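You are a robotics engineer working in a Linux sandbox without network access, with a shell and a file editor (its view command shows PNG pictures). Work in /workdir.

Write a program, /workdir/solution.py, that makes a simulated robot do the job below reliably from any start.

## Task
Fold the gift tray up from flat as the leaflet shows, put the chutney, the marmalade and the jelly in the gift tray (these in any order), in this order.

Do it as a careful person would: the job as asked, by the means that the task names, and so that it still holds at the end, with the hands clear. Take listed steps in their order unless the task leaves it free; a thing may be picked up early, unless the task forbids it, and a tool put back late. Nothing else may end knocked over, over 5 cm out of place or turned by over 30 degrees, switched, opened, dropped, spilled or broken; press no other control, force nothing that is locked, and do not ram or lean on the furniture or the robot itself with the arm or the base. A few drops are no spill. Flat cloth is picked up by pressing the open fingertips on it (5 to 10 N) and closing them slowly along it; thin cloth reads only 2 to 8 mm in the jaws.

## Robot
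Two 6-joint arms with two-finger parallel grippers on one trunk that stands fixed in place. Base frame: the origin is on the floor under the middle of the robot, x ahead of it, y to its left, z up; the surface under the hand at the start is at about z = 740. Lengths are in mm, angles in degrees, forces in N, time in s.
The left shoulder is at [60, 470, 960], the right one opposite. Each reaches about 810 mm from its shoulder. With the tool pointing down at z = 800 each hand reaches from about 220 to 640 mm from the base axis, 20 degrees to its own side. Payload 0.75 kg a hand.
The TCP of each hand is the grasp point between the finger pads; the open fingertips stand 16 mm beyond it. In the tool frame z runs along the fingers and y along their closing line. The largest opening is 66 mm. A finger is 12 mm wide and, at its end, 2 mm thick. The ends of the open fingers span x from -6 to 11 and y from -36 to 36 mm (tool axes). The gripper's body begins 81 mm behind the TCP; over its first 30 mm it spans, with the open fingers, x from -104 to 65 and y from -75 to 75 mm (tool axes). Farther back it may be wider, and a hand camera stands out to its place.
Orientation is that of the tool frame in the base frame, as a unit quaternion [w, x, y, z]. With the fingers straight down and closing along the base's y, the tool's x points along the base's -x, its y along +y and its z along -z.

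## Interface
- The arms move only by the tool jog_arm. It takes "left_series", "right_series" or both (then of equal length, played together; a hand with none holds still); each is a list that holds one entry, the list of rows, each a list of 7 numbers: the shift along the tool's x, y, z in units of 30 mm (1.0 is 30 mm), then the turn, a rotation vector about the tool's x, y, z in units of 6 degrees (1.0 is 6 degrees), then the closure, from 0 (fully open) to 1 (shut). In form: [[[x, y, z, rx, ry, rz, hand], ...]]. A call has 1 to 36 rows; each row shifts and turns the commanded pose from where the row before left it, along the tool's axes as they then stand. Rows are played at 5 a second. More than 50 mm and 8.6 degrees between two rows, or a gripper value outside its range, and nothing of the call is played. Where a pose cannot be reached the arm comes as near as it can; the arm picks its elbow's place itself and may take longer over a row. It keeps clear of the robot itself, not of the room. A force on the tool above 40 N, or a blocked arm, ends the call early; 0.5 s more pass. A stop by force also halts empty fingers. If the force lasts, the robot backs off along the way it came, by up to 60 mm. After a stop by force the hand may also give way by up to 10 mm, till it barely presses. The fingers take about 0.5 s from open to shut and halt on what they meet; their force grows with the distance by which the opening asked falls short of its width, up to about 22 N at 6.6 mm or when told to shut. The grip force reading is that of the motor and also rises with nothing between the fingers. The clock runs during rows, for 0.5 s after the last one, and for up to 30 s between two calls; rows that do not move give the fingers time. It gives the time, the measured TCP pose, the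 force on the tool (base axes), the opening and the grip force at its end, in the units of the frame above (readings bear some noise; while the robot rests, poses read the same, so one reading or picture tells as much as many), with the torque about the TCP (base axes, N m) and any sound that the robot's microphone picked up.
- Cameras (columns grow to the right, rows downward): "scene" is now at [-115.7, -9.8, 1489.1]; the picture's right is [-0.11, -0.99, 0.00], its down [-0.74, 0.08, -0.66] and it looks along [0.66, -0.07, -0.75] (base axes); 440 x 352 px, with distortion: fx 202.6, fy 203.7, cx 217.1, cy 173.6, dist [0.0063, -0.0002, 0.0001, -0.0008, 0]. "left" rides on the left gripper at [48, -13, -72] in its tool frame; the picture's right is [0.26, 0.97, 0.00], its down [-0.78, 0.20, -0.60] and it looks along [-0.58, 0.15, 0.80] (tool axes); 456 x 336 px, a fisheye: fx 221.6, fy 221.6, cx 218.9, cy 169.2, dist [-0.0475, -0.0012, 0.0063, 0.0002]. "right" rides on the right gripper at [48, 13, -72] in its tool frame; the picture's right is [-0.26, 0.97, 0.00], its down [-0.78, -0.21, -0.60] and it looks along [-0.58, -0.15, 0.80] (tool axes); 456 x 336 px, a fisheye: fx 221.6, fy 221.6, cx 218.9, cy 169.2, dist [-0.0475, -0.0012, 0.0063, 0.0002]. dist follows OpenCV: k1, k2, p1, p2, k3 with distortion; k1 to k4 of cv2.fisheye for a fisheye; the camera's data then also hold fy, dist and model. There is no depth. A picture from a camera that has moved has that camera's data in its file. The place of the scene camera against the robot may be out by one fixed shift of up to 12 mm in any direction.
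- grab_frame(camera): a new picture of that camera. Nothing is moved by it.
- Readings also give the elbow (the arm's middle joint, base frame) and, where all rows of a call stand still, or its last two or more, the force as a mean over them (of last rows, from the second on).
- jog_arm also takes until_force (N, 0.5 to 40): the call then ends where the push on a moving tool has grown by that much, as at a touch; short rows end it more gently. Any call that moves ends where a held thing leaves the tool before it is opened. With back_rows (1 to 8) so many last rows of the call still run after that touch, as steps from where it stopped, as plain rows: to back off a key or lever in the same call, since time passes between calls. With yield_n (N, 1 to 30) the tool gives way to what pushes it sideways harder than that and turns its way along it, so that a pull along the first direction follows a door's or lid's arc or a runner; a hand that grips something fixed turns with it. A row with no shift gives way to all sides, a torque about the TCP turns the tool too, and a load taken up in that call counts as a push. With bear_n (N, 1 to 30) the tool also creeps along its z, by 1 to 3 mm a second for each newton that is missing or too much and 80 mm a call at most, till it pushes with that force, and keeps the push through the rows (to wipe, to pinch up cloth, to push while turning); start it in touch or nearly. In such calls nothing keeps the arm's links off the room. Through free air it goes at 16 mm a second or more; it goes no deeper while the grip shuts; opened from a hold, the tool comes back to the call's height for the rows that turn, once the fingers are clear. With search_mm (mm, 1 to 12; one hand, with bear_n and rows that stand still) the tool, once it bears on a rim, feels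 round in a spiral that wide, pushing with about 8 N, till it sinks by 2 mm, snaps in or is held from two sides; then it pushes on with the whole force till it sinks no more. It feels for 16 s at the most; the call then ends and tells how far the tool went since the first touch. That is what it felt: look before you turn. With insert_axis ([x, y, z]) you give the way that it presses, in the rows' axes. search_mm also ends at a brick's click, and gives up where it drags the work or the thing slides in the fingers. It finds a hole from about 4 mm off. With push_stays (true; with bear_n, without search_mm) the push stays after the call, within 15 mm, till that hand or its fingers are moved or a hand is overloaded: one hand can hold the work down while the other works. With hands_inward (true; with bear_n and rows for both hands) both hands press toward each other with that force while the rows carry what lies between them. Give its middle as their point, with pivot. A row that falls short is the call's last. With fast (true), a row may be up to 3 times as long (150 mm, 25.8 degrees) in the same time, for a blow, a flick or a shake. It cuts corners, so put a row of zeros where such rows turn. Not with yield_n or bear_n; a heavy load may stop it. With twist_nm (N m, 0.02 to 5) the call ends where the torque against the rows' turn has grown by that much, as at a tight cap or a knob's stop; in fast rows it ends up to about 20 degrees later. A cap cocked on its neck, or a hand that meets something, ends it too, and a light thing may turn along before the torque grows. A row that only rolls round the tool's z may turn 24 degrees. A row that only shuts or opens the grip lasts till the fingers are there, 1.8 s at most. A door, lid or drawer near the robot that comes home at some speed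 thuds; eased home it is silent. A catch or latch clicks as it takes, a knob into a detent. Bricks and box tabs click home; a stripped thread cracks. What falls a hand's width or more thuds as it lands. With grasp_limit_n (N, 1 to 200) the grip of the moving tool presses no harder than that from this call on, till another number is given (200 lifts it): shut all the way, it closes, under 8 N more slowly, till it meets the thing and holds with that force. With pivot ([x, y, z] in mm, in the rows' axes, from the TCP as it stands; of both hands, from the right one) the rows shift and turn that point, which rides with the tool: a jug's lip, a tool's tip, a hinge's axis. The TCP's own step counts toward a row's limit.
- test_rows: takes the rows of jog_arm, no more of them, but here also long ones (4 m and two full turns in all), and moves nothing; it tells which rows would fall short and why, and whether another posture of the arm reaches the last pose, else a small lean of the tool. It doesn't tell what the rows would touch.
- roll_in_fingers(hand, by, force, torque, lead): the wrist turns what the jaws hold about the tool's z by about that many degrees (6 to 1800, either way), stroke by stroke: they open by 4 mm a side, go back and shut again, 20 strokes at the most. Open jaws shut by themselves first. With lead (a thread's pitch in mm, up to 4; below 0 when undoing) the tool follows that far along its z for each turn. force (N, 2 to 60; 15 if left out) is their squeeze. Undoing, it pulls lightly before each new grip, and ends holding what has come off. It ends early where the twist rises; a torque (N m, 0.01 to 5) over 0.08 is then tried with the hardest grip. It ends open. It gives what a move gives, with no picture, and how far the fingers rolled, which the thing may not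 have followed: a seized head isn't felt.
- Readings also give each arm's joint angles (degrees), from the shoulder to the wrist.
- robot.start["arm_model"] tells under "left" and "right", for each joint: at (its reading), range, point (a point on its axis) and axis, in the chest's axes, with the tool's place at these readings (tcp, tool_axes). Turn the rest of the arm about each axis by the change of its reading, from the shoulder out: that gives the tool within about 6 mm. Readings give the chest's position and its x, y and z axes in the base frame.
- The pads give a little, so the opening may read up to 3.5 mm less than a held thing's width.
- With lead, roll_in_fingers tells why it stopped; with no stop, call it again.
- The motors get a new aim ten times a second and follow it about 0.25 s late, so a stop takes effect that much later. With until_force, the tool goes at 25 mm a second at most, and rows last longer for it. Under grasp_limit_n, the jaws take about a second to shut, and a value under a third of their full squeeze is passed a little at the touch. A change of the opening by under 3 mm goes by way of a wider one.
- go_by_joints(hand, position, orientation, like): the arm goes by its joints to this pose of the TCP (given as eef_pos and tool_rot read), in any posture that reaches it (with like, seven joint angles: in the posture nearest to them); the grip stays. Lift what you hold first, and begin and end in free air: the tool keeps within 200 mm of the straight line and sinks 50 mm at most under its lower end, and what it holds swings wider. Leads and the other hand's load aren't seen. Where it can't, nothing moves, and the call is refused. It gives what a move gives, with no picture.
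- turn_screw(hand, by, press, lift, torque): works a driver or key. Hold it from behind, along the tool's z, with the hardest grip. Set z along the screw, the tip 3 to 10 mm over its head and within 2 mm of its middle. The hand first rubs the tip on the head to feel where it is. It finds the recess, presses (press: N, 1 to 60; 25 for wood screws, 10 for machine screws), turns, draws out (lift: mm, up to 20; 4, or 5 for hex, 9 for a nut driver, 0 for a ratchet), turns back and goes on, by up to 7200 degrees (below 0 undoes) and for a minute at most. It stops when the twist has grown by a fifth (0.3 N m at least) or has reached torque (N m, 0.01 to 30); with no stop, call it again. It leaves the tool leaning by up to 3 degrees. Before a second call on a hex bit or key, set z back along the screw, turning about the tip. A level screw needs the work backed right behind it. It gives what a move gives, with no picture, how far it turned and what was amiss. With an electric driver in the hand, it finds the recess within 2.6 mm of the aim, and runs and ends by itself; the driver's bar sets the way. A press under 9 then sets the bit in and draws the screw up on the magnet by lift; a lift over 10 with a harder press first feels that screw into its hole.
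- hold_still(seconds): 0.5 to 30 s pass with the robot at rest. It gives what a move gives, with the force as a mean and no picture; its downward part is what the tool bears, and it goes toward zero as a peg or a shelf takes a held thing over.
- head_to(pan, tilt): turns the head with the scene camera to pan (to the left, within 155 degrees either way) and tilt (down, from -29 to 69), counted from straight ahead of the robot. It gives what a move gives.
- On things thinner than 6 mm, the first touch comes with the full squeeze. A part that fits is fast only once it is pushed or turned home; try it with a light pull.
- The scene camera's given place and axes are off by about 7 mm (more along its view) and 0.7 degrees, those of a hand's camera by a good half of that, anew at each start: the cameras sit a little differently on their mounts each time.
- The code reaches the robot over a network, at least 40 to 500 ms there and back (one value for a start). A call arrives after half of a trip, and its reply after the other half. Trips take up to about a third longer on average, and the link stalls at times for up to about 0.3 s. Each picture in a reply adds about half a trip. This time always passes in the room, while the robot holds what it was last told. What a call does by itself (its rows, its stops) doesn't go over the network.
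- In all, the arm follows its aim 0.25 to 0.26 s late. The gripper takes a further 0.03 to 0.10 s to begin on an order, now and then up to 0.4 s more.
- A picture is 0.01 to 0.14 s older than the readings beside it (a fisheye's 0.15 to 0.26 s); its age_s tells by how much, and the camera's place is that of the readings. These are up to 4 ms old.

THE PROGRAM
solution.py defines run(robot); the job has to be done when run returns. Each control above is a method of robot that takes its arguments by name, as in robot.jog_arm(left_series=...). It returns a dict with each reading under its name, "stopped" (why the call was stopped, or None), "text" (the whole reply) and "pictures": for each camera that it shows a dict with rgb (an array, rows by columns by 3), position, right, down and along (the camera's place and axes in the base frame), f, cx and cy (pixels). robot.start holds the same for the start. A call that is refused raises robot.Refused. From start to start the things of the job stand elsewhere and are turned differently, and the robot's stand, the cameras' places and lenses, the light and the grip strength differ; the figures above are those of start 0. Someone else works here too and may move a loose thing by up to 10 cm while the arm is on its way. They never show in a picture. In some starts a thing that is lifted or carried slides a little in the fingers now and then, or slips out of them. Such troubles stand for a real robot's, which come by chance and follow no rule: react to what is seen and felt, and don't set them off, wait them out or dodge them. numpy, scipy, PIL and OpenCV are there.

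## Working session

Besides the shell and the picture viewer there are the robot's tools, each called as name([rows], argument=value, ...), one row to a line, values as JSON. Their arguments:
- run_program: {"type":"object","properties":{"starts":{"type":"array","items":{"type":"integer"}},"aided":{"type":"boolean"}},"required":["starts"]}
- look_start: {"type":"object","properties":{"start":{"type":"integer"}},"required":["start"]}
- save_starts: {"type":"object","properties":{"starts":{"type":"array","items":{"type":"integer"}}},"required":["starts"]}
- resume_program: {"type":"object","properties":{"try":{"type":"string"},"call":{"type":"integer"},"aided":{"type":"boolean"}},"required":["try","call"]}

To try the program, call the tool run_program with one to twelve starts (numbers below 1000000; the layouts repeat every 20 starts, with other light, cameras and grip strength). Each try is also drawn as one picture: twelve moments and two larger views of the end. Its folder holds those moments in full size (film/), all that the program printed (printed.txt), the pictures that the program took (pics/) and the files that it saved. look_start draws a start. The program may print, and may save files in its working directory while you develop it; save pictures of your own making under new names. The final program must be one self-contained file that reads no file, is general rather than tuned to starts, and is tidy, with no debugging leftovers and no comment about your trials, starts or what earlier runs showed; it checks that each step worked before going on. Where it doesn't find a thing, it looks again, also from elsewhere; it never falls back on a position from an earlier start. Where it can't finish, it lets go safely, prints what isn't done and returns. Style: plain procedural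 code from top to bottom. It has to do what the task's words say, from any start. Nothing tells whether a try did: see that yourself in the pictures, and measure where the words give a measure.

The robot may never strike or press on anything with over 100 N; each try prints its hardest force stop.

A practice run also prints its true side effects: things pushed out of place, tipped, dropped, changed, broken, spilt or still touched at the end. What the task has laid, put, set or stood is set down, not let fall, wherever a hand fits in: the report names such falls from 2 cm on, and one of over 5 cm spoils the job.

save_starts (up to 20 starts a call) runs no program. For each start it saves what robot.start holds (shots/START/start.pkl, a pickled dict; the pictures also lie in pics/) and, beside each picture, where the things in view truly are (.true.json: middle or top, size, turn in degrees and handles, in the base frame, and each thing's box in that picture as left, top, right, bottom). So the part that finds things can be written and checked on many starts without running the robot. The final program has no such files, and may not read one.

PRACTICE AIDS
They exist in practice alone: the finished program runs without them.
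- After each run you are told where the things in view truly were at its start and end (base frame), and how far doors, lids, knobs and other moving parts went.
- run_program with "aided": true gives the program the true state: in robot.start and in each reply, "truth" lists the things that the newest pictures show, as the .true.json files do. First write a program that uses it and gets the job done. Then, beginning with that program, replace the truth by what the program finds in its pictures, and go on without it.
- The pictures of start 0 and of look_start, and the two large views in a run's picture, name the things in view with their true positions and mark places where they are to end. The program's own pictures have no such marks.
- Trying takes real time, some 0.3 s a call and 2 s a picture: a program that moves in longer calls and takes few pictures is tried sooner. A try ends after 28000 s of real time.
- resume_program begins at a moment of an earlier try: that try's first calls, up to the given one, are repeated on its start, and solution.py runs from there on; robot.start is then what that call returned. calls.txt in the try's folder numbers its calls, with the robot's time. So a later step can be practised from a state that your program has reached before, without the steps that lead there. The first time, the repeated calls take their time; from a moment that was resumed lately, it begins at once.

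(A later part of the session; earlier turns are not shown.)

View /workdir/v/all.png

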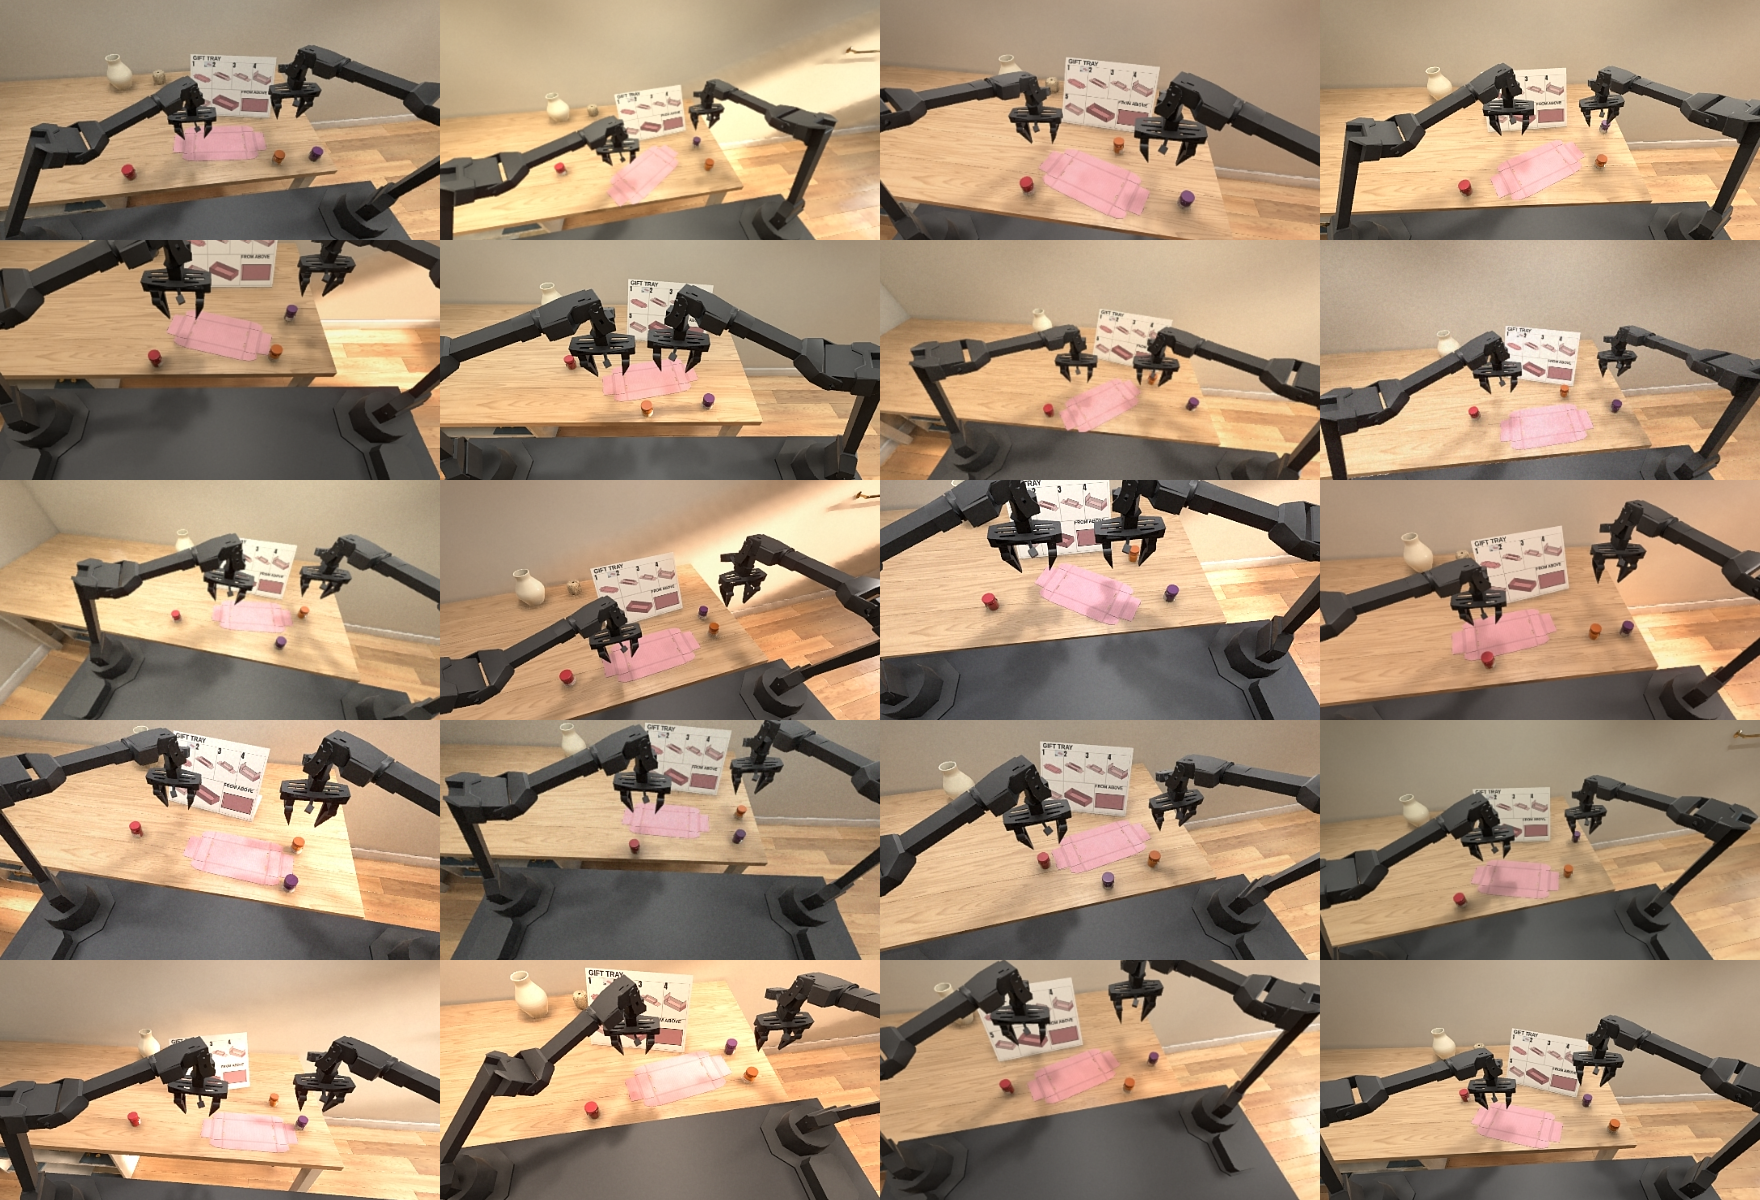

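```bash
cd /workdir; cat > geo.py <<'E'
import json,numpy as np,collections
D=collections.defaultdict(list)
for i in range(20):
    T={}
    for c in ['left','right','scene']:
        for t in json.load(open(f'shots/{i}/pics/000_{c}.true.json'))['things']: T[t['name']]=t
    g=T['gift tray']
    a=np.array(T['gift tray right inner wall']['centre']);b=np.array(T['gift tray left inner wall']['centre'])
    u=(a-b);u/=np.linalg.norm(u);v=np.cross([0,0,1],u);c=(a+b)/2; c[2]=740
    R=np.array([u,v,[0,0,1]])
    print(i,np.degrees(np.arctan2(u[1],u[0])).round(1),[ (n,(R@(np.array(T[n]['centre'])-c))[:2].round().tolist()) for n in ['chutney','marmalade','jelly']],[t['now'] for t in T.values() if 'now' in t])
    for n,t in T.items():
        if not n.startswith('gift'): continue
        for k in ['centre','pivot','top']:
            if k in t: D[n,k].append(R@(np.array(t[k])-c))
        if 'handles' in t: D[n,'h'].append(R@(np.array(t['handles'][0])-c))
        if 'axis' in t: D[n,'axis'].append(R@np.array(t['axis']))
for k in sorted(D): print(k,np.mean(D[k],0).round(2),np.std(D[k],0).round(2))
E
python3 geo.py
```

```text
0 85.6 [('chutney', [376.0, 170.0]), ('marmalade', [-247.0, 122.0]), ('jelly', [-414.0, 109.0])] [-0.0, -0.0, 0.0, -0.0, -0.0, 0.0, -0.0, -0.0, 0.0, 0.0, -0.0]
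1 -52.2 [('chutney', [-306.0, 310.0]), ('marmalade', [240.0, -235.0]), ('jelly', [338.0, -93.0])] [0.0, -0.0, -0.0, -0.0, 0.0, -0.0, 0.0, -0.0, -0.0, -0.0, 0.0]
2 -109.2 [('chutney', [-181.0, -153.0]), ('marmalade', [29.0, 184.0]), ('jelly', [339.0, 57.0])] [-0.0, 0.0, -0.0, -0.0, -0.0, 0.0, -0.0, -0.0, -0.0, 0.0, 0.0]
3 116.9 [('chutney', [318.0, -35.0]), ('marmalade', [-236.0, 129.0]), ('jelly', [-408.0, -33.0])] [0.0, -0.0, -0.0, 0.0, 0.0, -0.0, -0.0, -0.0, -0.0, 0.0, -0.0]
4 74.5 [('chutney', [195.0, 204.0]), ('marmalade', [-238.0, 61.0]), ('jelly', [-275.0, -166.0])] [-0.0, -0.0, 0.0, -0.0, 0.0, -0.0, -0.0, -0.0, 0.0, -0.0, -0.0]
5 -78.6 [('chutney', [-356.0, 145.0]), ('marmalade', [-47.0, -177.0]), ('jelly', [204.0, -194.0])] [-0.0, -0.0, 0.0, 0.0, -0.0, -0.0, 0.0, -0.0, -0.0, 0.0]
6 125.8 [('chutney', [256.0, -67.0]), ('marmalade', [-310.0, 25.0]), ('jelly', [-365.0, 247.0])] [0.0, -0.0, -0.0, -0.0, 0.0, 0.0, -0.0, -0.0, 0.0, -0.0, -0.0]
7 -86.6 [('chutney', [-335.0, 92.0]), ('marmalade', [130.0, 166.0]), ('jelly', [356.0, 28.0])] [-0.0, -0.0, -0.0, 0.0, -0.0, -0.0, 0.0, -0.0, 0.0, 0.0, -0.0]
8 97.1 [('chutney', [404.0, 66.0]), ('marmalade', [-272.0, -17.0]), ('jelly', [-121.0, 181.0])] [0.0, -0.0, -0.0, 0.0, -0.0, -0.0, -0.0, 0.0, -0.0, -0.0, -0.0]
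9 -86.9 [('chutney', [-353.0, -24.0]), ('marmalade', [307.0, -1.0]), ('jelly', [319.0, 120.0])] [-0.0, 0.0, -0.0, -0.0, -0.0, 0.0, -0.0, 0.0, -0.0, -0.0, 0.0]
10 -121.4 [('chutney', [-294.0, -217.0]), ('marmalade', [108.0, 248.0]), ('jelly', [314.0, 109.0])] [0.0, -0.0, -0.0, 0.0, -0.0, -0.0, -0.0, 0.0, -0.0, -0.0, -0.0]
11 -81.0 [('chutney', [-84.0, -135.0]), ('marmalade', [356.0, -121.0]), ('jelly', [491.0, -141.0])] [-0.0, -0.0, 0.0, -0.0, -0.0, -0.0, 0.0, 0.0, 0.0, -0.0, -0.0]
12 85.7 [('chutney', [437.0, -6.0]), ('marmalade', [-220.0, -85.0]), ('jelly', [-204.0, 94.0])] [-0.0, -0.0, 0.0, -0.0, 0.0, 0.0, -0.0, 0.0, -0.0, -0.0, -0.0]
13 -94.6 [('chutney', [-122.0, -199.0]), ('marmalade', [367.0, 61.0]), ('jelly', [343.0, -91.0])] [-0.0, -0.0, 0.0, 0.0, -0.0, -0.0, -0.0, 0.0, -0.0, -0.0, -0.0]
14 -80.2 [('chutney', [-258.0, -13.0]), ('marmalade', [147.0, -173.0]), ('jelly', [-63.0, -195.0])] [0.0, -0.0, 0.0, -0.0, -0.0, -0.0, -0.0, -0.0, 0.0, -0.0, -0.0]
15 -107.5 [('chutney', [-213.0, -160.0]), ('marmalade', [259.0, 41.0]), ('jelly', [310.0, 296.0])] [-0.0, -0.0, -0.0, -0.0, 0.0, -0.0, 0.0, 0.0, -0.0, -0.0, -0.0]
16 -90.3 [('chutney', [-533.0, -6.0]), ('marmalade', [134.0, 185.0]), ('jelly', [243.0, 41.0])] [0.0, 0.0, -0.0, -0.0, -0.0, -0.0, -0.0, -0.0, 0.0, -0.0, -0.0]
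17 -80.5 [('chutney', [-359.0, -65.0]), ('marmalade', [260.0, -103.0]), ('jelly', [258.0, 57.0])] [-0.0, -0.0, 0.0, -0.0, 0.0, 0.0, -0.0, -0.0, 0.0, -0.0, -0.0]
18 106.3 [('chutney', [295.0, -49.0]), ('marmalade', [-177.0, 185.0]), ('jelly', [-354.0, 113.0])] [0.0, -0.0, -0.0, -0.0, 0.0, 0.0, -0.0, -0.0, -0.0, 0.0, -0.0]
19 -107.0 [('chutney', [-314.0, 82.0]), ('marmalade', [444.0, 70.0]), ('jelly', [316.0, 201.0])] [-0.0, -0.0, 0.0, 0.0, -0.0, -0.0, 0.0, -0.0, 0.0, -0.0, -0.0]
('gift tray', 'centre') [-0.14 -0.09  1.  ] [0.36 0.34 0.  ]
('gift tray back wall', 'axis') [ 1. -0.  0.] [0. 0. 0.]
('gift tray back wall', 'centre') [1.00e-02 8.16e+01 1.00e+00] [0.3  0.36 0.  ]
('gift tray back wall', 'pivot') [-0.1  59.04  1.  ] [0.32 0.29 0.  ]
('gift tray front wall', 'axis') [-1.  0.  0.] [0. 0. 0.]
('gift tray front wall', 'centre') [-2.000e-02 -8.155e+01  1.000e+00] [0.37 0.31 0.  ]
('gift tray front wall', 'pivot') [  0.1  -59.04   1.  ] [0.25 0.31 0.  ]
('gift tray inside', 'top') [-0.01  4.04  3.  ] [0.44 0.31 0.  ]
('gift tray left back ear', 'axis') [0. 1. 0.] [0. 0. 0.]
('gift tray left back ear', 'centre') [-142.98   80.26    1.  ] [0.26 0.33 0.  ]
('gift tray left back ear', 'h') [-164.28   76.45    1.  ] [0.37 0.34 0.  ]
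('gift tray left back ear', 'pivot') [-117.31   82.18    1.  ] [0.34 0.32 0.  ]
('gift tray left front ear', 'axis') [0. 1. 0.] [0. 0. 0.]
('gift tray left front ear', 'centre') [-142.96  -80.21    1.  ] [0.29 0.43 0.  ]
('gift tray left front ear', 'h') [-164.36  -76.18    1.  ] [0.25 0.44 0.  ]
('gift tray left front ear', 'pivot') [-117.4   -82.35    1.  ] [0.36 0.44 0.  ]
('gift tray left inner wall', 'axis') [0. 1. 0.] [0. 0. 0.]
('gift tray left inner wall', 'centre') [-194.75   -0.      1.  ] [0.21 0.   0.  ]
('gift tray left inner wall', 'h') [-209.04    0.      1.  ] [0.31 0.42 0.  ]
('gift tray left inner wall', 'pivot') [-1.7263e+02 -5.0000e-02  1.0000e+00] [0.24 0.48 0.  ]
('gift tray left outer wall', 'axis') [0. 1. 0.] [0. 0. 0.]
('gift tray left outer wall', 'centre') [-1.435e+02 -2.000e-02  1.000e+00] [0.42 0.39 0.  ]
('gift tray left outer wall', 'pivot') [-1.2078e+02 -7.0000e-02  1.0000e+00] [0.36 0.44 0.  ]
('gift tray left wall top', 'axis') [0. 1. 0.] [0. 0. 0.]
('gift tray left wall top', 'centre') [-1.6947e+02 -7.0000e-02  1.0000e+00] [0.29 0.46 0.  ]
('gift tray left wall top', 'pivot') [-1.6584e+02 -2.0000e-02  1.0000e+00] [0.37 0.44 0.  ]
('gift tray right back ear', 'axis') [-0. -1.  0.] [0. 0. 0.]
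('gift tray right back ear', 'centre') [142.93  80.13   1.  ] [0.31 0.35 0.  ]
('gift tray right back ear', 'h') [164.34  76.13   1.  ] [0.31 0.41 0.  ]
('gift tray right back ear', 'pivot') [117.33  82.18   1.  ] [0.38 0.38 0.  ]
('gift tray right front ear', 'axis') [-0. -1.  0.] [0. 0. 0.]
('gift tray right front ear', 'centre') [142.94 -80.38   1.  ] [0.3  0.39 0.  ]
('gift tray right front ear', 'h') [164.33 -76.41   1.  ] [0.36 0.39 0.  ]
('gift tray right front ear', 'pivot') [117.32 -82.22   1.  ] [0.34 0.36 0.  ]
('gift tray right inner wall', 'axis') [-0. -1.  0.] [0. 0. 0.]
('gift tray right inner wall', 'centre') [194.75   0.     1.  ] [0.21 0.   0.  ]
('gift tray right inner wall', 'h') [2.0891e+02 3.0000e-02 1.0000e+00] [0.32 0.45 0.  ]
('gift tray right inner wall', 'pivot') [ 1.7264e+02 -1.4000e-01  1.0000e+00] [0.38 0.46 0.  ]
('gift tray right outer wall', 'axis') [-0. -1.  0.] [0. 0. 0.]
('gift tray right outer wall', 'centre') [1.4352e+02 1.0000e-02 1.0000e+00] [0.27 0.41 0.  ]
('gift tray right outer wall', 'pivot') [1.2081e+02 7.0000e-02 1.0000e+00] [0.31 0.43 0.  ]
('gift tray right wall top', 'axis') [-0. -1.  0.] [0. 0. 0.]
('gift tray right wall top', 'centre') [ 1.6937e+02 -2.0000e-02  1.0000e+00] [0.37 0.43 0.  ]
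('gift tray right wall top', 'pivot') [ 1.6575e+02 -2.0000e-02  1.0000e+00] [0.25 0.48 0.  ]
```

look_start(start=12)

```text
clock: 0.0
left_eef_pos: [382.0, 228.0, 1008.4]
left_tool_rot: [-0.008, 0.002, 1.0, 0.007]
left_force: [-0.3, 0.2, -0.3]
left_ft_torque: [-0.01, -0.02, 0.0]
left_width: 66.0
left_finger_force: 0.0
left_joint angles: [36.9, 9.7, 0.0, 87.5, 0.0, 84.0, 36.7]
left_elbow: [146.9, 404.1, 1245.8]
right_eef_pos: [325.4, -137.7, 1054.0]
right_tool_rot: [-0.007, -0.003, 1.0, -0.009]
right_force: [-0.1, 0.0, -1.0]
right_ft_torque: [-0.02, -0.01, 0.01]
right_width: 66.0
right_finger_force: 0.0
right_joint angles: [51.4, 14.0, 0.0, 72.8, 0.0, 94.5, 51.1]
right_elbow: [141.0, -367.9, 1237.0]
chest position: [-0.1, -0.0, 959.9]
chest axes: [[1.0, 0.0, 0.0], [0.0, 1.0, 0.0], [0.0, 0.0, 1.0]]
head pan, tilt: [10.3, 54.0]
pictures: runs/002_start12/pics/000_scene.png, runs/002_start12/pics/000_right.png, runs/002_start12/pics/000_left.png
```

```bash
cd /workdir; python3 -c "
import pickle,cv2,numpy as np
for i in [12,9]:
  s=pickle.load(open(f'shots/{i}/start.pkl','rb'))
  cv2.imwrite(f'v/a{i}.png',np.hstack([cv2.resize(s['pictures'][c]['rgb'][::-1,::-1,::-1],None,fx=2,fy=2,interpolation=cv2.INTER_CUBIC) for c in ['left','right']]))
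cv2.imwrite('v/a.png',np.vstack([cv2.imread('v/a12.png'),cv2.imread('v/a9.png')]))
"
```

```text
(no output)
```

View /workdir/v/a.png

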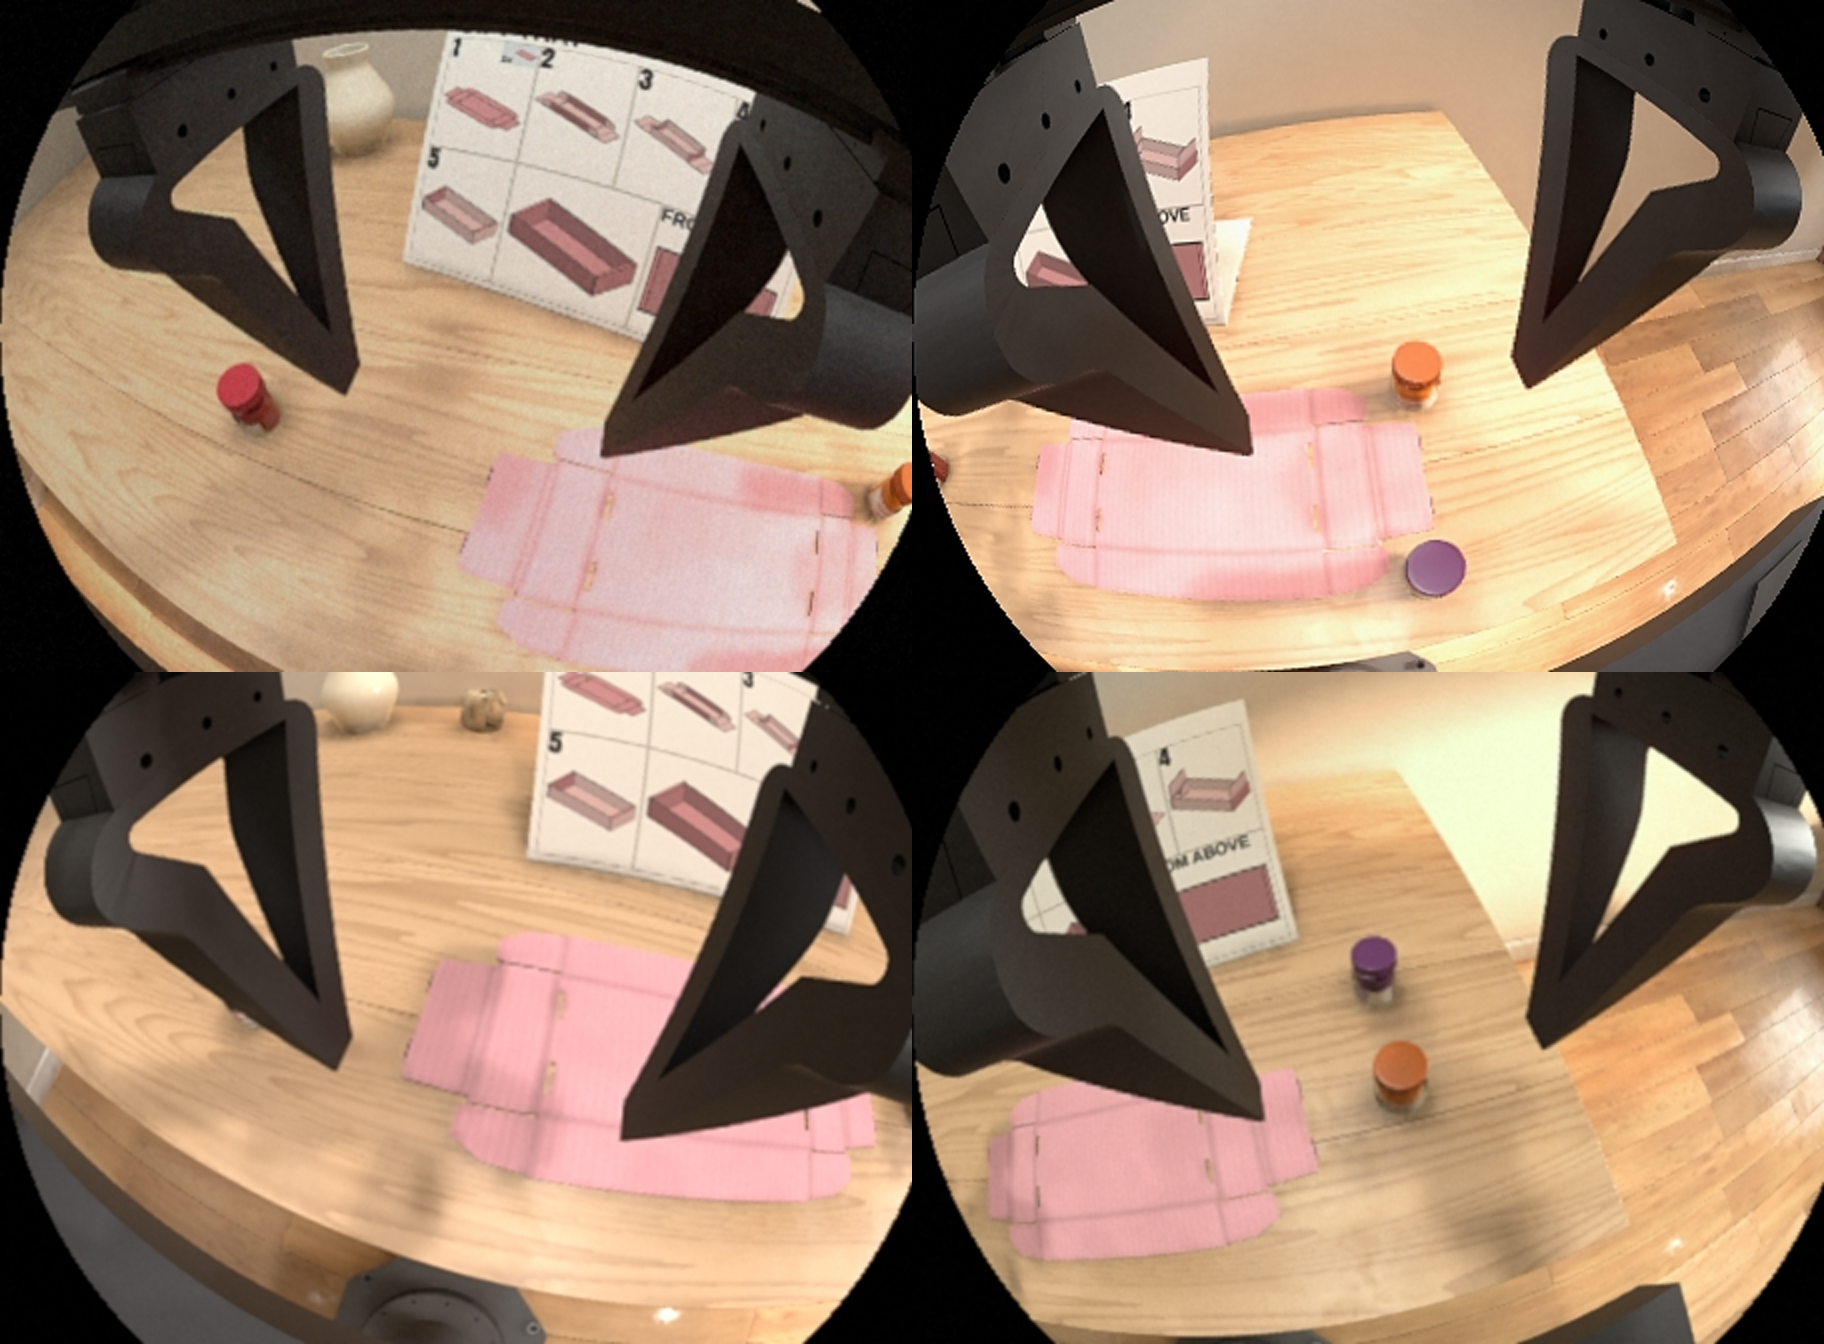

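```bash
cd /workdir; cat > solution.py <<'E'
import numpy as np, time
from scipy.spatial.transform import Rotation as Rot

def pose(r, h):
    q = r[h + "_tool_rot"]
    return np.array(r[h + "_eef_pos"], float), Rot.from_quat([q[1], q[2], q[3], q[0]]).as_matrix()

def rows_to(p0, R0, p1, R1, grip, step=30, turn=7):
    rv = Rot.from_matrix(R0.T @ R1).as_rotvec()
    n = int(max(1, np.ceil(np.linalg.norm(p1 - p0) / step), np.ceil(np.degrees(np.linalg.norm(rv)) / turn)))
    rows = []
    R = R0
    for i in range(n):
        rows.append([*(R.T @ (p1 - p0) / n / 30), *(np.degrees(rv) / n / 6), grip])
        R = R @ Rot.from_rotvec(rv / n).as_matrix()
    return [[float(x) for x in r] for r in rows]

DOWN = np.diag([-1., 1, -1])
def run(robot):
    r = robot.start
    print([a for a in dir(robot) if not a.startswith('_')])
    p, R = pose(r, "left")
    t = time.time()
    tgt = np.array([420., 150, 900])
    r = robot.jog_arm(left_series=[rows_to(p, R, tgt, DOWN, 0)])
    print(time.time() - t, r.keys(), r["pictures"].keys()); print(r["text"])
    for i in range(3):
        r = robot.jog_arm(left_series=[[[0, 0, 0, 0, 0, 0, 0]]])
        print(r["clock"], r["left_eef_pos"], r["left_tool_rot"], r["left_force"])
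    for i in range(6):
        r = robot.jog_arm(left_series=[[[0, 0, 1/30, 0, 0, 0, 0]]])
        print('dz1', r["clock"], r["left_eef_pos"], r["left_tool_rot"], r["left_force"])
    for i in range(10):
        r = robot.jog_arm(left_series=[[[0, 0, -1/30, 0, 0, 0, 0]]])
        print('up1', r["clock"], r["left_eef_pos"], r["left_tool_rot"], r["left_force"])
    for i in range(6):
        r = robot.jog_arm(left_series=[[[1/30, 0, 0, 0, 0, 0, 0]]])
        print('x1', r["clock"], r["left_eef_pos"], r["left_tool_rot"], r["left_force"])
    g = robot.grab_frame(camera="left"); print(g.keys(), g["text"])
    p, R = pose(r, "left")
    r = robot.jog_arm(left_series=[rows_to(p, R, np.array([520., 60, 810]), DOWN, 0)])
    print(r["clock"], r["left_eef_pos"], r["left_tool_rot"], r["left_force"])
    robot.grab_frame(camera="left")
    p, R = pose(r, "left")
    r = robot.jog_arm(left_series=[rows_to(p, R, np.array([480., 170, 790]), DOWN, 1)])
    print(r["clock"], r["left_eef_pos"], r["left_tool_rot"], r["left_force"])
    robot.grab_frame(camera="left")
    r = robot.jog_arm(left_series=[[[0, 0, 3/30, 0, 0, 0, 1]] * 20], until_force=6)
    print(r["text"])
    for i in range(6):
        r = robot.jog_arm(left_series=[[[0, 0, 2/30, 0, 0, 0, 1]]])
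        print('dz2', r["clock"], r["left_eef_pos"], r["left_tool_rot"], r["left_force"])
    robot.grab_frame(camera="left")
    robot.grab_frame(camera="scene")
    for i in range(12):
        r = robot.jog_arm(left_series=[[[0, 0, -2/30, 0, 0, 0, 1]]])
        print('up2', r["clock"], r["left_eef_pos"], r["left_tool_rot"], r["left_force"])
    p, R = pose(r, "right")
    Rl = Rot.from_euler('y', -45, degrees=True).as_matrix() @ DOWN
    r = robot.jog_arm(right_series=[rows_to(p, R, np.array([620., -150, 900]), Rl, 0)])
    print(r["text"])
    robot.grab_frame(camera="right")
    p, R = pose(r, "right")
    Rl = Rot.from_euler('z', 90, degrees=True).as_matrix() @ Rot.from_euler('y', -45, degrees=True).as_matrix() @ DOWN
    rows = rows_to(p, R, np.array([480., 60, 830]), Rl, 0)
    print(robot.test_rows(right_series=[rows]))
    r = robot.jog_arm(right_series=[rows])
    print(r["text"])
    robot.grab_frame(camera="right")
    robot.grab_frame(camera="left")
    robot.grab_frame(camera="scene")
E
```

```text
(no output)
```

run_program(starts=[0], aided=true)

```text
start 0: the program ran to its end; ended at 50 s after 59 calls; force stops 0; side effects: none; picture: runs/003_start0/film.png
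truly, at the start (base frame, mm): gift tray middle [491.0, -93.0, 741.0], turned 85.0 degrees; chutney middle [350.0, 295.0, 771.0], turned 95.0 degrees; gift tray inside top [487.0, -92.0, 743.0], turned 85.0 degrees; marmalade middle [350.0, -329.0, 771.0], turned 153.0 degrees; jelly middle [350.0, -497.0, 771.0], turned 42.0 degrees; gift tray right back ear middle [422.0, 56.0, 741.0], turned to -0.0 degrees (shut 90.0, open 0.0); gift tray back wall middle [409.0, -86.0, 741.0], turned to -0.0 degrees (shut 90.0, open 0.0); gift tray right outer wall middle [502.0, 51.0, 741.0], turned to 0.0 degrees (shut 90.0, open 0.0); gift tray right wall top middle [504.0, 76.0, 741.0], turned to -0.0 degrees (shut 90.0, open 0.0); gift tray right inner wall middle [506.0, 102.0, 741.0], turned to -0.0 degrees (shut 90.0, open 0.0); gift tray left back ear middle [400.0, -229.0, 741.0], turned to 0.0 degrees (shut 90.0, open 0.0); gift tray left inner wall middle [476.0, -287.0, 741.0], turned to -0.0 degrees (shut 90.0, open 0.0); gift tray left wall top middle [478.0, -261.0, 741.0], turned to -0.0 degrees (shut 90.0, open 0.0); gift tray right front ear middle [582.0, 44.0, 741.0], turned to 0.0 degrees (shut 90.0, open 0.0); gift tray left outer wall middle [480.0, -236.0, 741.0], turned to 0.0 degrees (shut 90.0, open 0.0); gift tray front wall middle [572.0, -99.0, 741.0], turned to -0.0 degrees (shut 90.0, open 0.0)
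truly, at the end (base frame, mm): gift tray middle [491.0, -93.0, 741.0], turned 85.0 degrees; chutney middle [350.0, 295.0, 771.0], turned 95.0 degrees; gift tray inside top [487.0, -92.0, 743.0], turned 85.0 degrees; marmalade middle [350.0, -329.0, 771.0], turned 153.0 degrees; jelly middle [350.0, -497.0, 771.0], turned 42.0 degrees; gift tray right inner wall middle [506.0, 102.0, 741.0], turned to -0.0 degrees (shut 90.0, open 0.0); gift tray right outer wall middle [502.0, 51.0, 741.0], turned to 0.0 degrees (shut 90.0, open 0.0); gift tray right wall top middle [504.0, 76.0, 741.0], turned to -0.0 degrees (shut 90.0, open 0.0); gift tray right back ear middle [422.0, 56.0, 741.0], turned to -0.0 degrees (shut 90.0, open 0.0); gift tray right front ear middle [582.0, 44.0, 741.0], turned to 0.0 degrees (shut 90.0, open 0.0); gift tray back wall middle [409.0, -86.0, 741.0], turned to -0.0 degrees (shut 90.0, open 0.0); gift tray front wall middle [572.0, -99.0, 741.0], turned to -0.0 degrees (shut 90.0, open 0.0); gift tray left outer wall middle [480.0, -236.0, 741.0], turned to 0.0 degrees (shut 90.0, open 0.0); gift tray left back ear middle [400.0, -229.0, 741.0], turned to 0.0 degrees (shut 90.0, open 0.0); gift tray left front ear middle [560.0, -241.0, 741.0], turned to -0.0 degrees (shut 90.0, open 0.0); gift tray left wall top middle [478.0, -261.0, 741.0], turned to -0.0 degrees (shut 90.0, open 0.0)
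truly, parts that move: gift tray right back ear turns from 90 (shut) to 0 (open) degrees: -0 at the start, -0 to -0 on the way, -0 at the end; gift tray back wall turns from 90 (shut) to 0 (open) degrees: -0 at the start, -0 to -0 on the way, -0 at the end; gift tray right outer wall turns from 90 (shut) to 0 (open) degrees: 0 at the start, 0 to 0 on the way, 0 at the end; gift tray right wall top turns from 90 (shut) to 0 (open) degrees: -0 at the start, -0 to -0 on the way, -0 at the end; gift tray right inner wall turns from 90 (shut) to 0 (open) degrees: -0 at the start, -0 to -0 on the way, -0 at the end; gift tray left back ear turns from 90 (shut) to 0 (open) degrees: 0 at the start, 0 to 0 on the way, 0 at the end; gift tray left inner wall turns from 90 (shut) to 0 (open) degrees: -0 at the start, -0 to -0 on the way, -0 at the end; gift tray left wall top turns from 90 (shut) to 0 (open) degrees: -0 at the start, -0 to -0 on the way, -0 at the end
: 'turns', 'axis': [1.0, -0.08, 0.0], 'pivot': [500.0, 28.0, 741.0], 'now': 0.0, 'shut_open': [90.0, 0.0]}, {'name': 'gift tray right back ear', 'centre': [422.0, 56.0, 741.0], 'handles': [[428.0, 77.0, 741.0]], 'moves': 'turns', 'axis': [1.0, -0.08, 0.0], 'pivot': [418.0, 31.0, 741.0], 'now': -0.0, 'shut_open': [90.0, 0.0]}, {'name': 'leaflet', 'centre': [754.0, -186.0, 873.0], 'size': [420.0, 193.0, 265.0], 'yaw': -100.0, 'tilt': 0, 'foot_top_z': [740.0, 1005.0]}, {'name': 'gift tray right front ear', 'centre': [582.0, 44.0, 741.0], 'handles': [[580.0, 65.0, 741.0]], 'moves': 'turns', 'axis': [1.0, -0.08, 0.0], 'pivot': [582.0, 18.0, 741.0], 'now': 0.0, 'shut_open': [90.0, 0.0]}, {'name': 'gift tray front wall', 'centre': [572.0, -99.0, 741.0], 'moves': 'turns', 'axis': [-0.08, -1.0, 0.0], 'pivot': [550.0, -97.0, 741.0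], 'now': -0.0, 'shut_open': [90.0, 0.0]}, {'name': 'gift tray left front ear', 'centre': [560.0, -241.0, 741.0], 'handles': [[554.0, -262.0, 741.0]], 'moves': 'turns', 'axis': [-1.0, 0.08, 0.0], 'pivot': [564.0, -216.0, 741.0], 'now': -0.0, 'shut_open': [90.0, 0.0]}, {'name': 'gift tray left outer wall', 'centre': [480.0, -236.0, 741.0], 'moves': 'turns', 'axis': [-1.0, 0.08, 0.0], 'pivot': [481.0, -213.0, 741.0], 'now': 0.0, 'shut_open': [90.0, 0.0]}, {'name': 'gift tray left wall top', 'centre': [478.0, -261.0, 741.0], 'moves': 'turns', 'axis': [-1.0, 0.08, 0.0], 'pivot': [478.0, -258.0, 741.0], 'now': -0.0, 'shut_open': [90.0, 0.0]}, {'name': 'gift tray left inner wall', 'centre': [476.0, -287.0, 741.0], 'handles': [[474.0, -301.0, 741.0]], 'moves': 'turns', 'axis': [-1.0, 0.08, 0.0], 'pivot': [477.0, -265.0, 741.0], 'now': -0.0, 'shut_open': [90.0, 0.0]}], 'pictures': {}}
clock: 49.4
left_eef_pos: [478.9, 165.1, 760.7]
left_tool_rot: [0.004, 0.004, 1.0, -0.005]
left_force: [5.0, -3.9, -4.2]
left_ft_torque: [0.0, -0.1, 0.01]
left_width: 0.0
left_finger_force: 17.5
left_joint angles: [36.0, 47.4, 0.0, 74.6, 0.3, 57.3, 35.3]
left_elbow: [270.9, 317.0, 1119.1]
right_eef_pos: [483.2, 59.9, 829.5]
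right_tool_rot: [-0.274, 0.653, -0.653, -0.267]
right_force: [-12.0, -10.3, 2.3]
right_ft_torque: [0.07, 0.08, -0.08]
right_width: 66.0
right_finger_force: 0.1
right_joint angles: [42.7, 59.2, 0.0, 48.8, 44.5, 47.3, -71.3]
right_elbow: [272.1, -275.2, 1063.1]
right joints allow a turn about the tool's z of: [240.0, -100.0]
chest position: [0.1, 0.1, 960.0]
chest axes: [[1.0, 0.0, 0.0], [0.0, 1.0, 0.0], [0.0, 0.0, 1.0]]
head pan, tilt: [-6.1, 48.5]
```

```bash
cd /workdir/runs/003_start0; ls . pics film; cut -c1-600 printed.txt; head -20 calls.txt
```

```text
.:
calls.txt
film
film.png
pics
printed.txt
solution.py

film:
00_0s.png
01_6s.png
02_11s.png
03_17s.png
04_23s.png
05_29s.png
06_29s.png
07_34s.png
08_39s.png
09_46s.png
10_50s.png
11_50s.png

pics:
000_left.json
000_left.png
000_right.json
000_right.png
000_scene.json
000_scene.png
030_left.json
030_left.png
033_left.json
033_left.png
035_left.json
035_left.png
044_left.json
044_left.png
045_scene.json
045_scene.png
061_right.json
061_right.png
064_right.json
064_right.png
065_left.json
065_left.png
066_scene.json
066_scene.png
['Refused', 'start']
1.412867546081543 dict_keys(['stopped', 'text', 'clock', 'left_eef_pos', 'left_tool_rot', 'left_force', 'left_ft_torque', 'left_width', 'left_finger_force', 'left_joint angles', 'left_elbow', 'right_eef_pos', 'right_tool_rot', 'right_force', 'right_ft_torque', 'right_width', 'right_finger_force', 'right_joint angles', 'right_elbow', "left joints allow a turn about the tool's z of", 'chest position', 'chest axes', 'head pan, tilt', 'truth', 'pictures']) dict_keys([])
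clock: 1.8
left_eef_pos: [418.5, 148.6, 896.0]
left_tool_rot: [-0.005, -0.002, 1.0, 0.001]
left_force: [8.4, -8.3, -1.3]
left_ft_torque: [0.1, 0.03, 0.05]
left_width: 66.0
left_finger_force: 0.0
left_joint angles: [41.7, 29.5, 0.0, 79.2, 0.4, 71.9, 41.7]
left_elbow: [209.1, 337.0, 1191.9]
right_eef_pos: [349.5, -294.4, 1034.6]
right_tool_rot: [-0.008, -0.001, 1.0, -0.006]
right_force: [-0.3, -0.9, -0.1]
right_ft_torque: [0.07, 0.07, 0.08]
right_width: 66.0
right_finger_force: 0.1
right_joint angles: [31.3, -3.0, 0.0, 98.5, -0.1, 85.7, 31.2]
right_elbow: [97.1, -446.9, 1262.8]
left joints allow a turn about the tool's z of: [210.0, -130.0]
chest position: [0.1, 0.1, 960.0]
chest axes: [[1.0, 0.0, 0.0], [0.0, 1.0, 0.0], [0.0, 0.0, 1.0]]
head pan, tilt: [-6.1, 48.5]
2.6 [418.2, 148.6, 895.8] [-0.005, -0.001, 1.0, 0.001] [9.0, -7.3, -0.6]
3.4 [418.2, 148.7, 895.9] [-0.005, -0.001, 1.0, 0.001] [7.6, -7.5, -1.1]
4.1 [418.1, 148.8, 895.9] [-0.005, -0.001, 1.0, 0.001] [7.4, -6.6, -0.9]
dz1 4.9 [418.4, 148.6, 895.3] [-0.005, -0.001, 1.0, 0.0] [7.9, -6.7, 0.0]
dz1 5.7 [418.7, 148.4, 895.1] [-0.004, -0.001, 1.0, -0.001] [6.5, -7.6, 0.0]
dz1 6.5 [418.9, 148.2, 894.9] [-0.004, -0.001, 1.0, -0.002] [6.2, -6.6, 0.1]
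dz1 7.3 [419.3, 148.2, 894.8] [-0.003, -0.001, 1.0, -0.002] [4.6, -5.6, 0.7]
dz1 8.1 [419.2, 148.3, 894.7] [-0.003, -0.001, 1.0, -0.002] [6.1, -4.9, 0.7]
dz1 8.9 [419.7, 148.0, 894.4] [-0.002, -0.001, 1.0, -0.003] [4.9, -4.5, 1.5]
up1 9.7 [418.8, 148.6, 893.8] [-0.003, -0.001, 1.0, -0.003] [2.7, -4.5, 0.6]
up1 10.4 [418.7, 148.7, 893.8] [-0.003, -0.001, 1.0, -0.002] [2.4, -2.9, -0.9]
up1 11.2 [418.3, 149.1, 893.8] [-0.003, -0.001, 1.0, -0.002] [3.3, -3.6, -1.5]
up1 12.0 [417.8, 149.5, 893.7] [-0.005, -0.001, 1.0, 0.0] [0.9, -2.5, -1.2]
up1 12.8 [417.7, 149.7, 893.8] [-0.005, -0.001, 1.0, 0.0] [2.0, -1.8, -2.3]
up1 13.6 [417.3, 150.0, 893.9] [-0.006, -0.001, 1.0, 0.001] [1.8, -2.3, -3.3]
up1 14.4 [416.7, 150.7, 894.1] [-0.008, -0.001, 1.0, 0.002] [0.5, -0.4, -3.2]
up1 15.1 [416.2, 151.2, 894.4] [-0.01, -0.001, 1.0, 0.004] [-2.7, 2.4, -3.8]
up1 15.9 [416.3, 151.1, 894.8] [-0.009, -0.001, 1.0, 0.003] [0.2, -1.1, -3.7]
up1 16.7 [416.0, 151.5, 895.0] [-0.01, -0.001, 1.0, 0.004] [-0.1, -0.1, -3.0]
x1 17.5 [415.9, 151.5, 895.3] [-0.01, -0.001, 1.0, 0.004] [0.1, 0.3, -3.1]
x1 18.3 [416.4, 151.1, 896.9] [-0.009, -0.001, 1.0, 0.003] [5.0, -3.1, -2.8]
x1 19.1 [416.5, 151.2, 897.7] [-0.008, -0.001, 1.0, 0.002] [7.0, -5.4, -2.0]
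x1 19.8 [416.7, 150.3, 898.4] [-0.006, -0.001, 1.0, 0.001] [9.3, -7.1, -0.3]
x1 20.6 [416.4, 150.9, 899.7] [-0.006, -0.001, 1.0, 0.0] [8.3, -7.7, -0.9]
x1 21.4 [416.0, 151.2, 899.2] [-0.005, -0.001, 1.0, 0.0] [8.5, -7.7, -0.4]
dict_keys(['stopped', 'text', 'taken', 'truth', 'pictures']) taken
23.3 [508.9, 68.6, 824.4] [-0.001, -0.001, 1.0, 0.0] [-4.2, 4.5, 1.8]
25.0 [477.4, 166.1, 780.7] [-0.002, -0.002, 1.0, 0.0] [8.9, -7.6, -4.0]
clock: 28.7
left_eef_pos: [480.8, 163.6, 756.5]
left_tool_rot: [0.008, 0.005, 1.0, -0.007]
left_force: [5.5, -4.8, 1.9]
left_ft_torque: [0.12, 0.08, 0.0]
left_width: 0.0
left_finger_force: 17.2
left_joint angles: [36.0, 48.0, 0.0, 74.3, 0.2, 56.5, 35.4]
left_elbow: [273.0, 315.9, 1116.0]
right_eef_pos: [349.4, -294.1, 1034.6]
right_tool_rot: [-0.007, -0.001, 1.0, -0.006]
right_force: [0.4, 0.2, -0.3]
right_ft_torque: [0.0, -0.01, 0.02]
right_width: 66.0
right_finger_force: 0.1
right_joint angles: [31.4, -3.0, 0.0, 98.5, -0.2, 85.7, 31.2]
right_elbow: [97.1, -446.9, 1262.8]
left joints allow a turn about the tool's z of: [210.0, -140.0]
chest position: [-0.0, 0.1, 960.0]
chest axes: [[1.0, 0.0, 0.0001], [0.0, 1.0, 0.0], [-0.0001, 0.0, 1.0]]
head pan, tilt: [-6.1, 48.5]
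stopped in row 15 (left hand): the force on the tool changed by as much as was asked; the commanded pose now lies on the row's line, as far along as the tool got
dz2 29.5 [480.9, 163.6, 756.5] [0.008, 0.004, 1.0, -0.007] [3.6, -2.7, 4.3]
dz2 30.3 [480.9, 163.6, 756.5] [0.008, 0.004, 1.0, -0.008] [3.2, -0.9, 5.6]
dz2 31.1 [480.9, 163.5, 756.5] [0.008, 0.004, 1.0, -0.008] [-0.6, 0.5, 7.7]
dz2 31.9 [481.0, 163.5, 756.5] [0.008, 0.004, 1.0, -0.008] [-2.3, 2.4, 9.9]
dz2 32.6 [481.0, 163.5, 756.5] [0.009, 0.004, 1.0, -0.008] [-3.4, 2.2, 13.2]
dz2 33.4 [481.0, 163.5, 756.4] [0.009, 0.004, 1.0, -0.008] [-5.7, 4.9, 14.3]
up2 34.4 [481.1, 163.5, 756.4] [0.009, 0.004, 1.0, -0.008] [-5.6, 4.3, 13.9]
up2 35.2 [481.0, 163.5, 756.4] [0.009, 0.004, 1.0, -0.008] [-4.3, 3.6, 11.4]
up2 36.0 [481.0, 163.5, 756.5] [0.009, 0.004, 1.0, -0.008] [-3.7, 2.8, 9.1]
up2 36.8 [481.0, 163.5, 756.5] [0.009, 0.004, 1.0, -0.008] [1.0, -1.2, 7.2]
up2 37.6 [480.9, 163.5, 756.5] [0.008, 0.004, 1.0, -0.008] [-0.1, 0.7, 3.7]
up2 38.4 [480.9, 163.5, 756.6] [0.008, 0.004, 1.0, -0.008] [0.5, -1.1, 1.2]
up2 39.1 [480.8, 163.6, 756.6] [0.008, 0.004, 1.0, -0.008] [2.1, -2.4, -1.1]
up2 39.9 [480.5, 163.8, 756.6] [0.007, 0.004, 1.0, -0.008] [5.5, -3.9, -2.8]
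up2 40.7 [479.8, 164.2, 756.4] [0.006, 0.003, 1.0, -0.007] [8.2, -5.4, -4.1]
up2 41.5 [479.1, 164.8, 756.4] [0.004, 0.004, 1.0, -0.005] [6.2, -3.4, -4.2]
up2 42.3 [479.0, 165.2, 758.0] [0.004, 0.004, 1.0, -0.005] [6.3, -4.5, -5.0]
up2 43.1 [479.0, 165.0, 759.5] [0.004, 0.004, 1.0, -0.005] [6.6, -5.4, -4.8]
clock: 46.0
left_eef_pos: [479.0, 165.1, 760.0]
left_tool_rot: [0.004, 0.004, 1.0, -0.005]
left_force: [6.4, -5.5, -3.8]
left_ft_torque: [-0.02, -0.09, 0.01]
left_width: 0.0
left_finger_force: 16.9
left_joint angles: [36.0, 47.5, 0.0, 74.5, 0.3, 57.3, 35.3]
left_elbow: [271.9, 317.0, 1119.1]
right_eef_pos: [618.2, -154.4, 897.7]
right_tool_rot: [0.376, 0.002, 0.927, -0.007]
right_force: [-8.8, -7.9, 1.1]
right_ft_torque: [-0.08, 0.07, 0.02]
right_width: 66.0
right_finger_force: 0.1
right_joint angles: [37.2, 41.9, 0.0, 68.1, -41.5, 40.8, 62.5]
right_elbow: [254.8, -322.0, 1144.2]
right joints allow a turn about the tool's z of: [110.0, -230.0]
chest position: [0.1, 0.1, 960.0]
chest axes: [[1.0, 0.0, 0.0], [0.0, 1.0, 0.0], [0.0, 0.0, 1.0]]
head pan, tilt: [-6.1, 48.5]
{'stopped': None, 'text': 'every row is in reach', 'every row is in reach': '', 'truth': [{'name': 'gift tray', 'centre': [491.0, -93.0, 741.0], 'size': [241.0, 118.0, 3.0], 'yaw': 85.0, 'tilt': 0, 'foot_top_z': [740.0, 743.0]}, {'name': 'chutney', 'centre': [350.0, 295.0, 771.0], 'size': [47.0, 47.0, 62.0], 'yaw': 95.0, 'tilt': 0, 'foot_top_z': [740.0, 802.0]}, {'name': 'gift tray inside', 'top': [487.0, -92.0, 743.0], 'size': [197.0, 91.0], 'yaw': 85.0}, {'name': 'marmalade', 'centre': [350.0, -329.0, 771.0], 'size': [47.0, 47.0, 62.0], 'yaw': 153.0, 'tilt': 0, 'foot_top_z': [740.0, 802.0]},
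clock: 49.4
left_eef_pos: [478.9, 165.1, 760.7]
left_tool_rot: [0.004, 0.004, 1.0, -0.005]
left_force: [5.0, -3.9, -4.2]
left_ft_torque: [0.0, -0.1, 0.01]
left_width: 0.0
left_finger_force: 17.5
left_joint angles: [36.0, 47.4, 0.0, 74.6, 0.3, 57.3, 35.3]
left_elbow: [270.9, 317.0, 1119.1]
right_eef_pos: [483.2, 59.9, 829.5]
right_tool_rot: [-0.274, 0.653, -0.653, -0.267]
right_force: [-12.0, -10.3, 2.3]
right_ft_torque: [0.07, 0.08, -0.08]
right_width: 66.0
right_finger_force: 0.1
right_joint angles: [42.7, 59.2, 0.0, 48.8, 44.5, 47.3, -71.3]
right_elbow: [272.1, -275.2, 1063.1]
right joints allow a turn about the tool's z of: [240.0, -100.0]
chest position: [0.1, 0.1, 960.0]
chest axes: [[1.0, 0.0, 0.0], [0.0, 1.0, 0.0], [0.0, 0.0, 1.0]]
head pan, tilt: [-6.1, 48.5]
1 1.8 s jog_arm
2 2.6 s jog_arm
3 3.4 s jog_arm
4 4.1 s jog_arm
5 4.9 s jog_arm
6 5.7 s jog_arm
7 6.5 s jog_arm
8 7.3 s jog_arm
9 8.1 s jog_arm
10 8.9 s jog_arm
11 9.7 s jog_arm
12 10.4 s jog_arm
13 11.2 s jog_arm
14 12.0 s jog_arm
15 12.8 s jog_arm
16 13.6 s jog_arm
17 14.4 s jog_arm
18 15.1 s jog_arm
19 15.9 s jog_arm
20 16.7 s jog_arm
```

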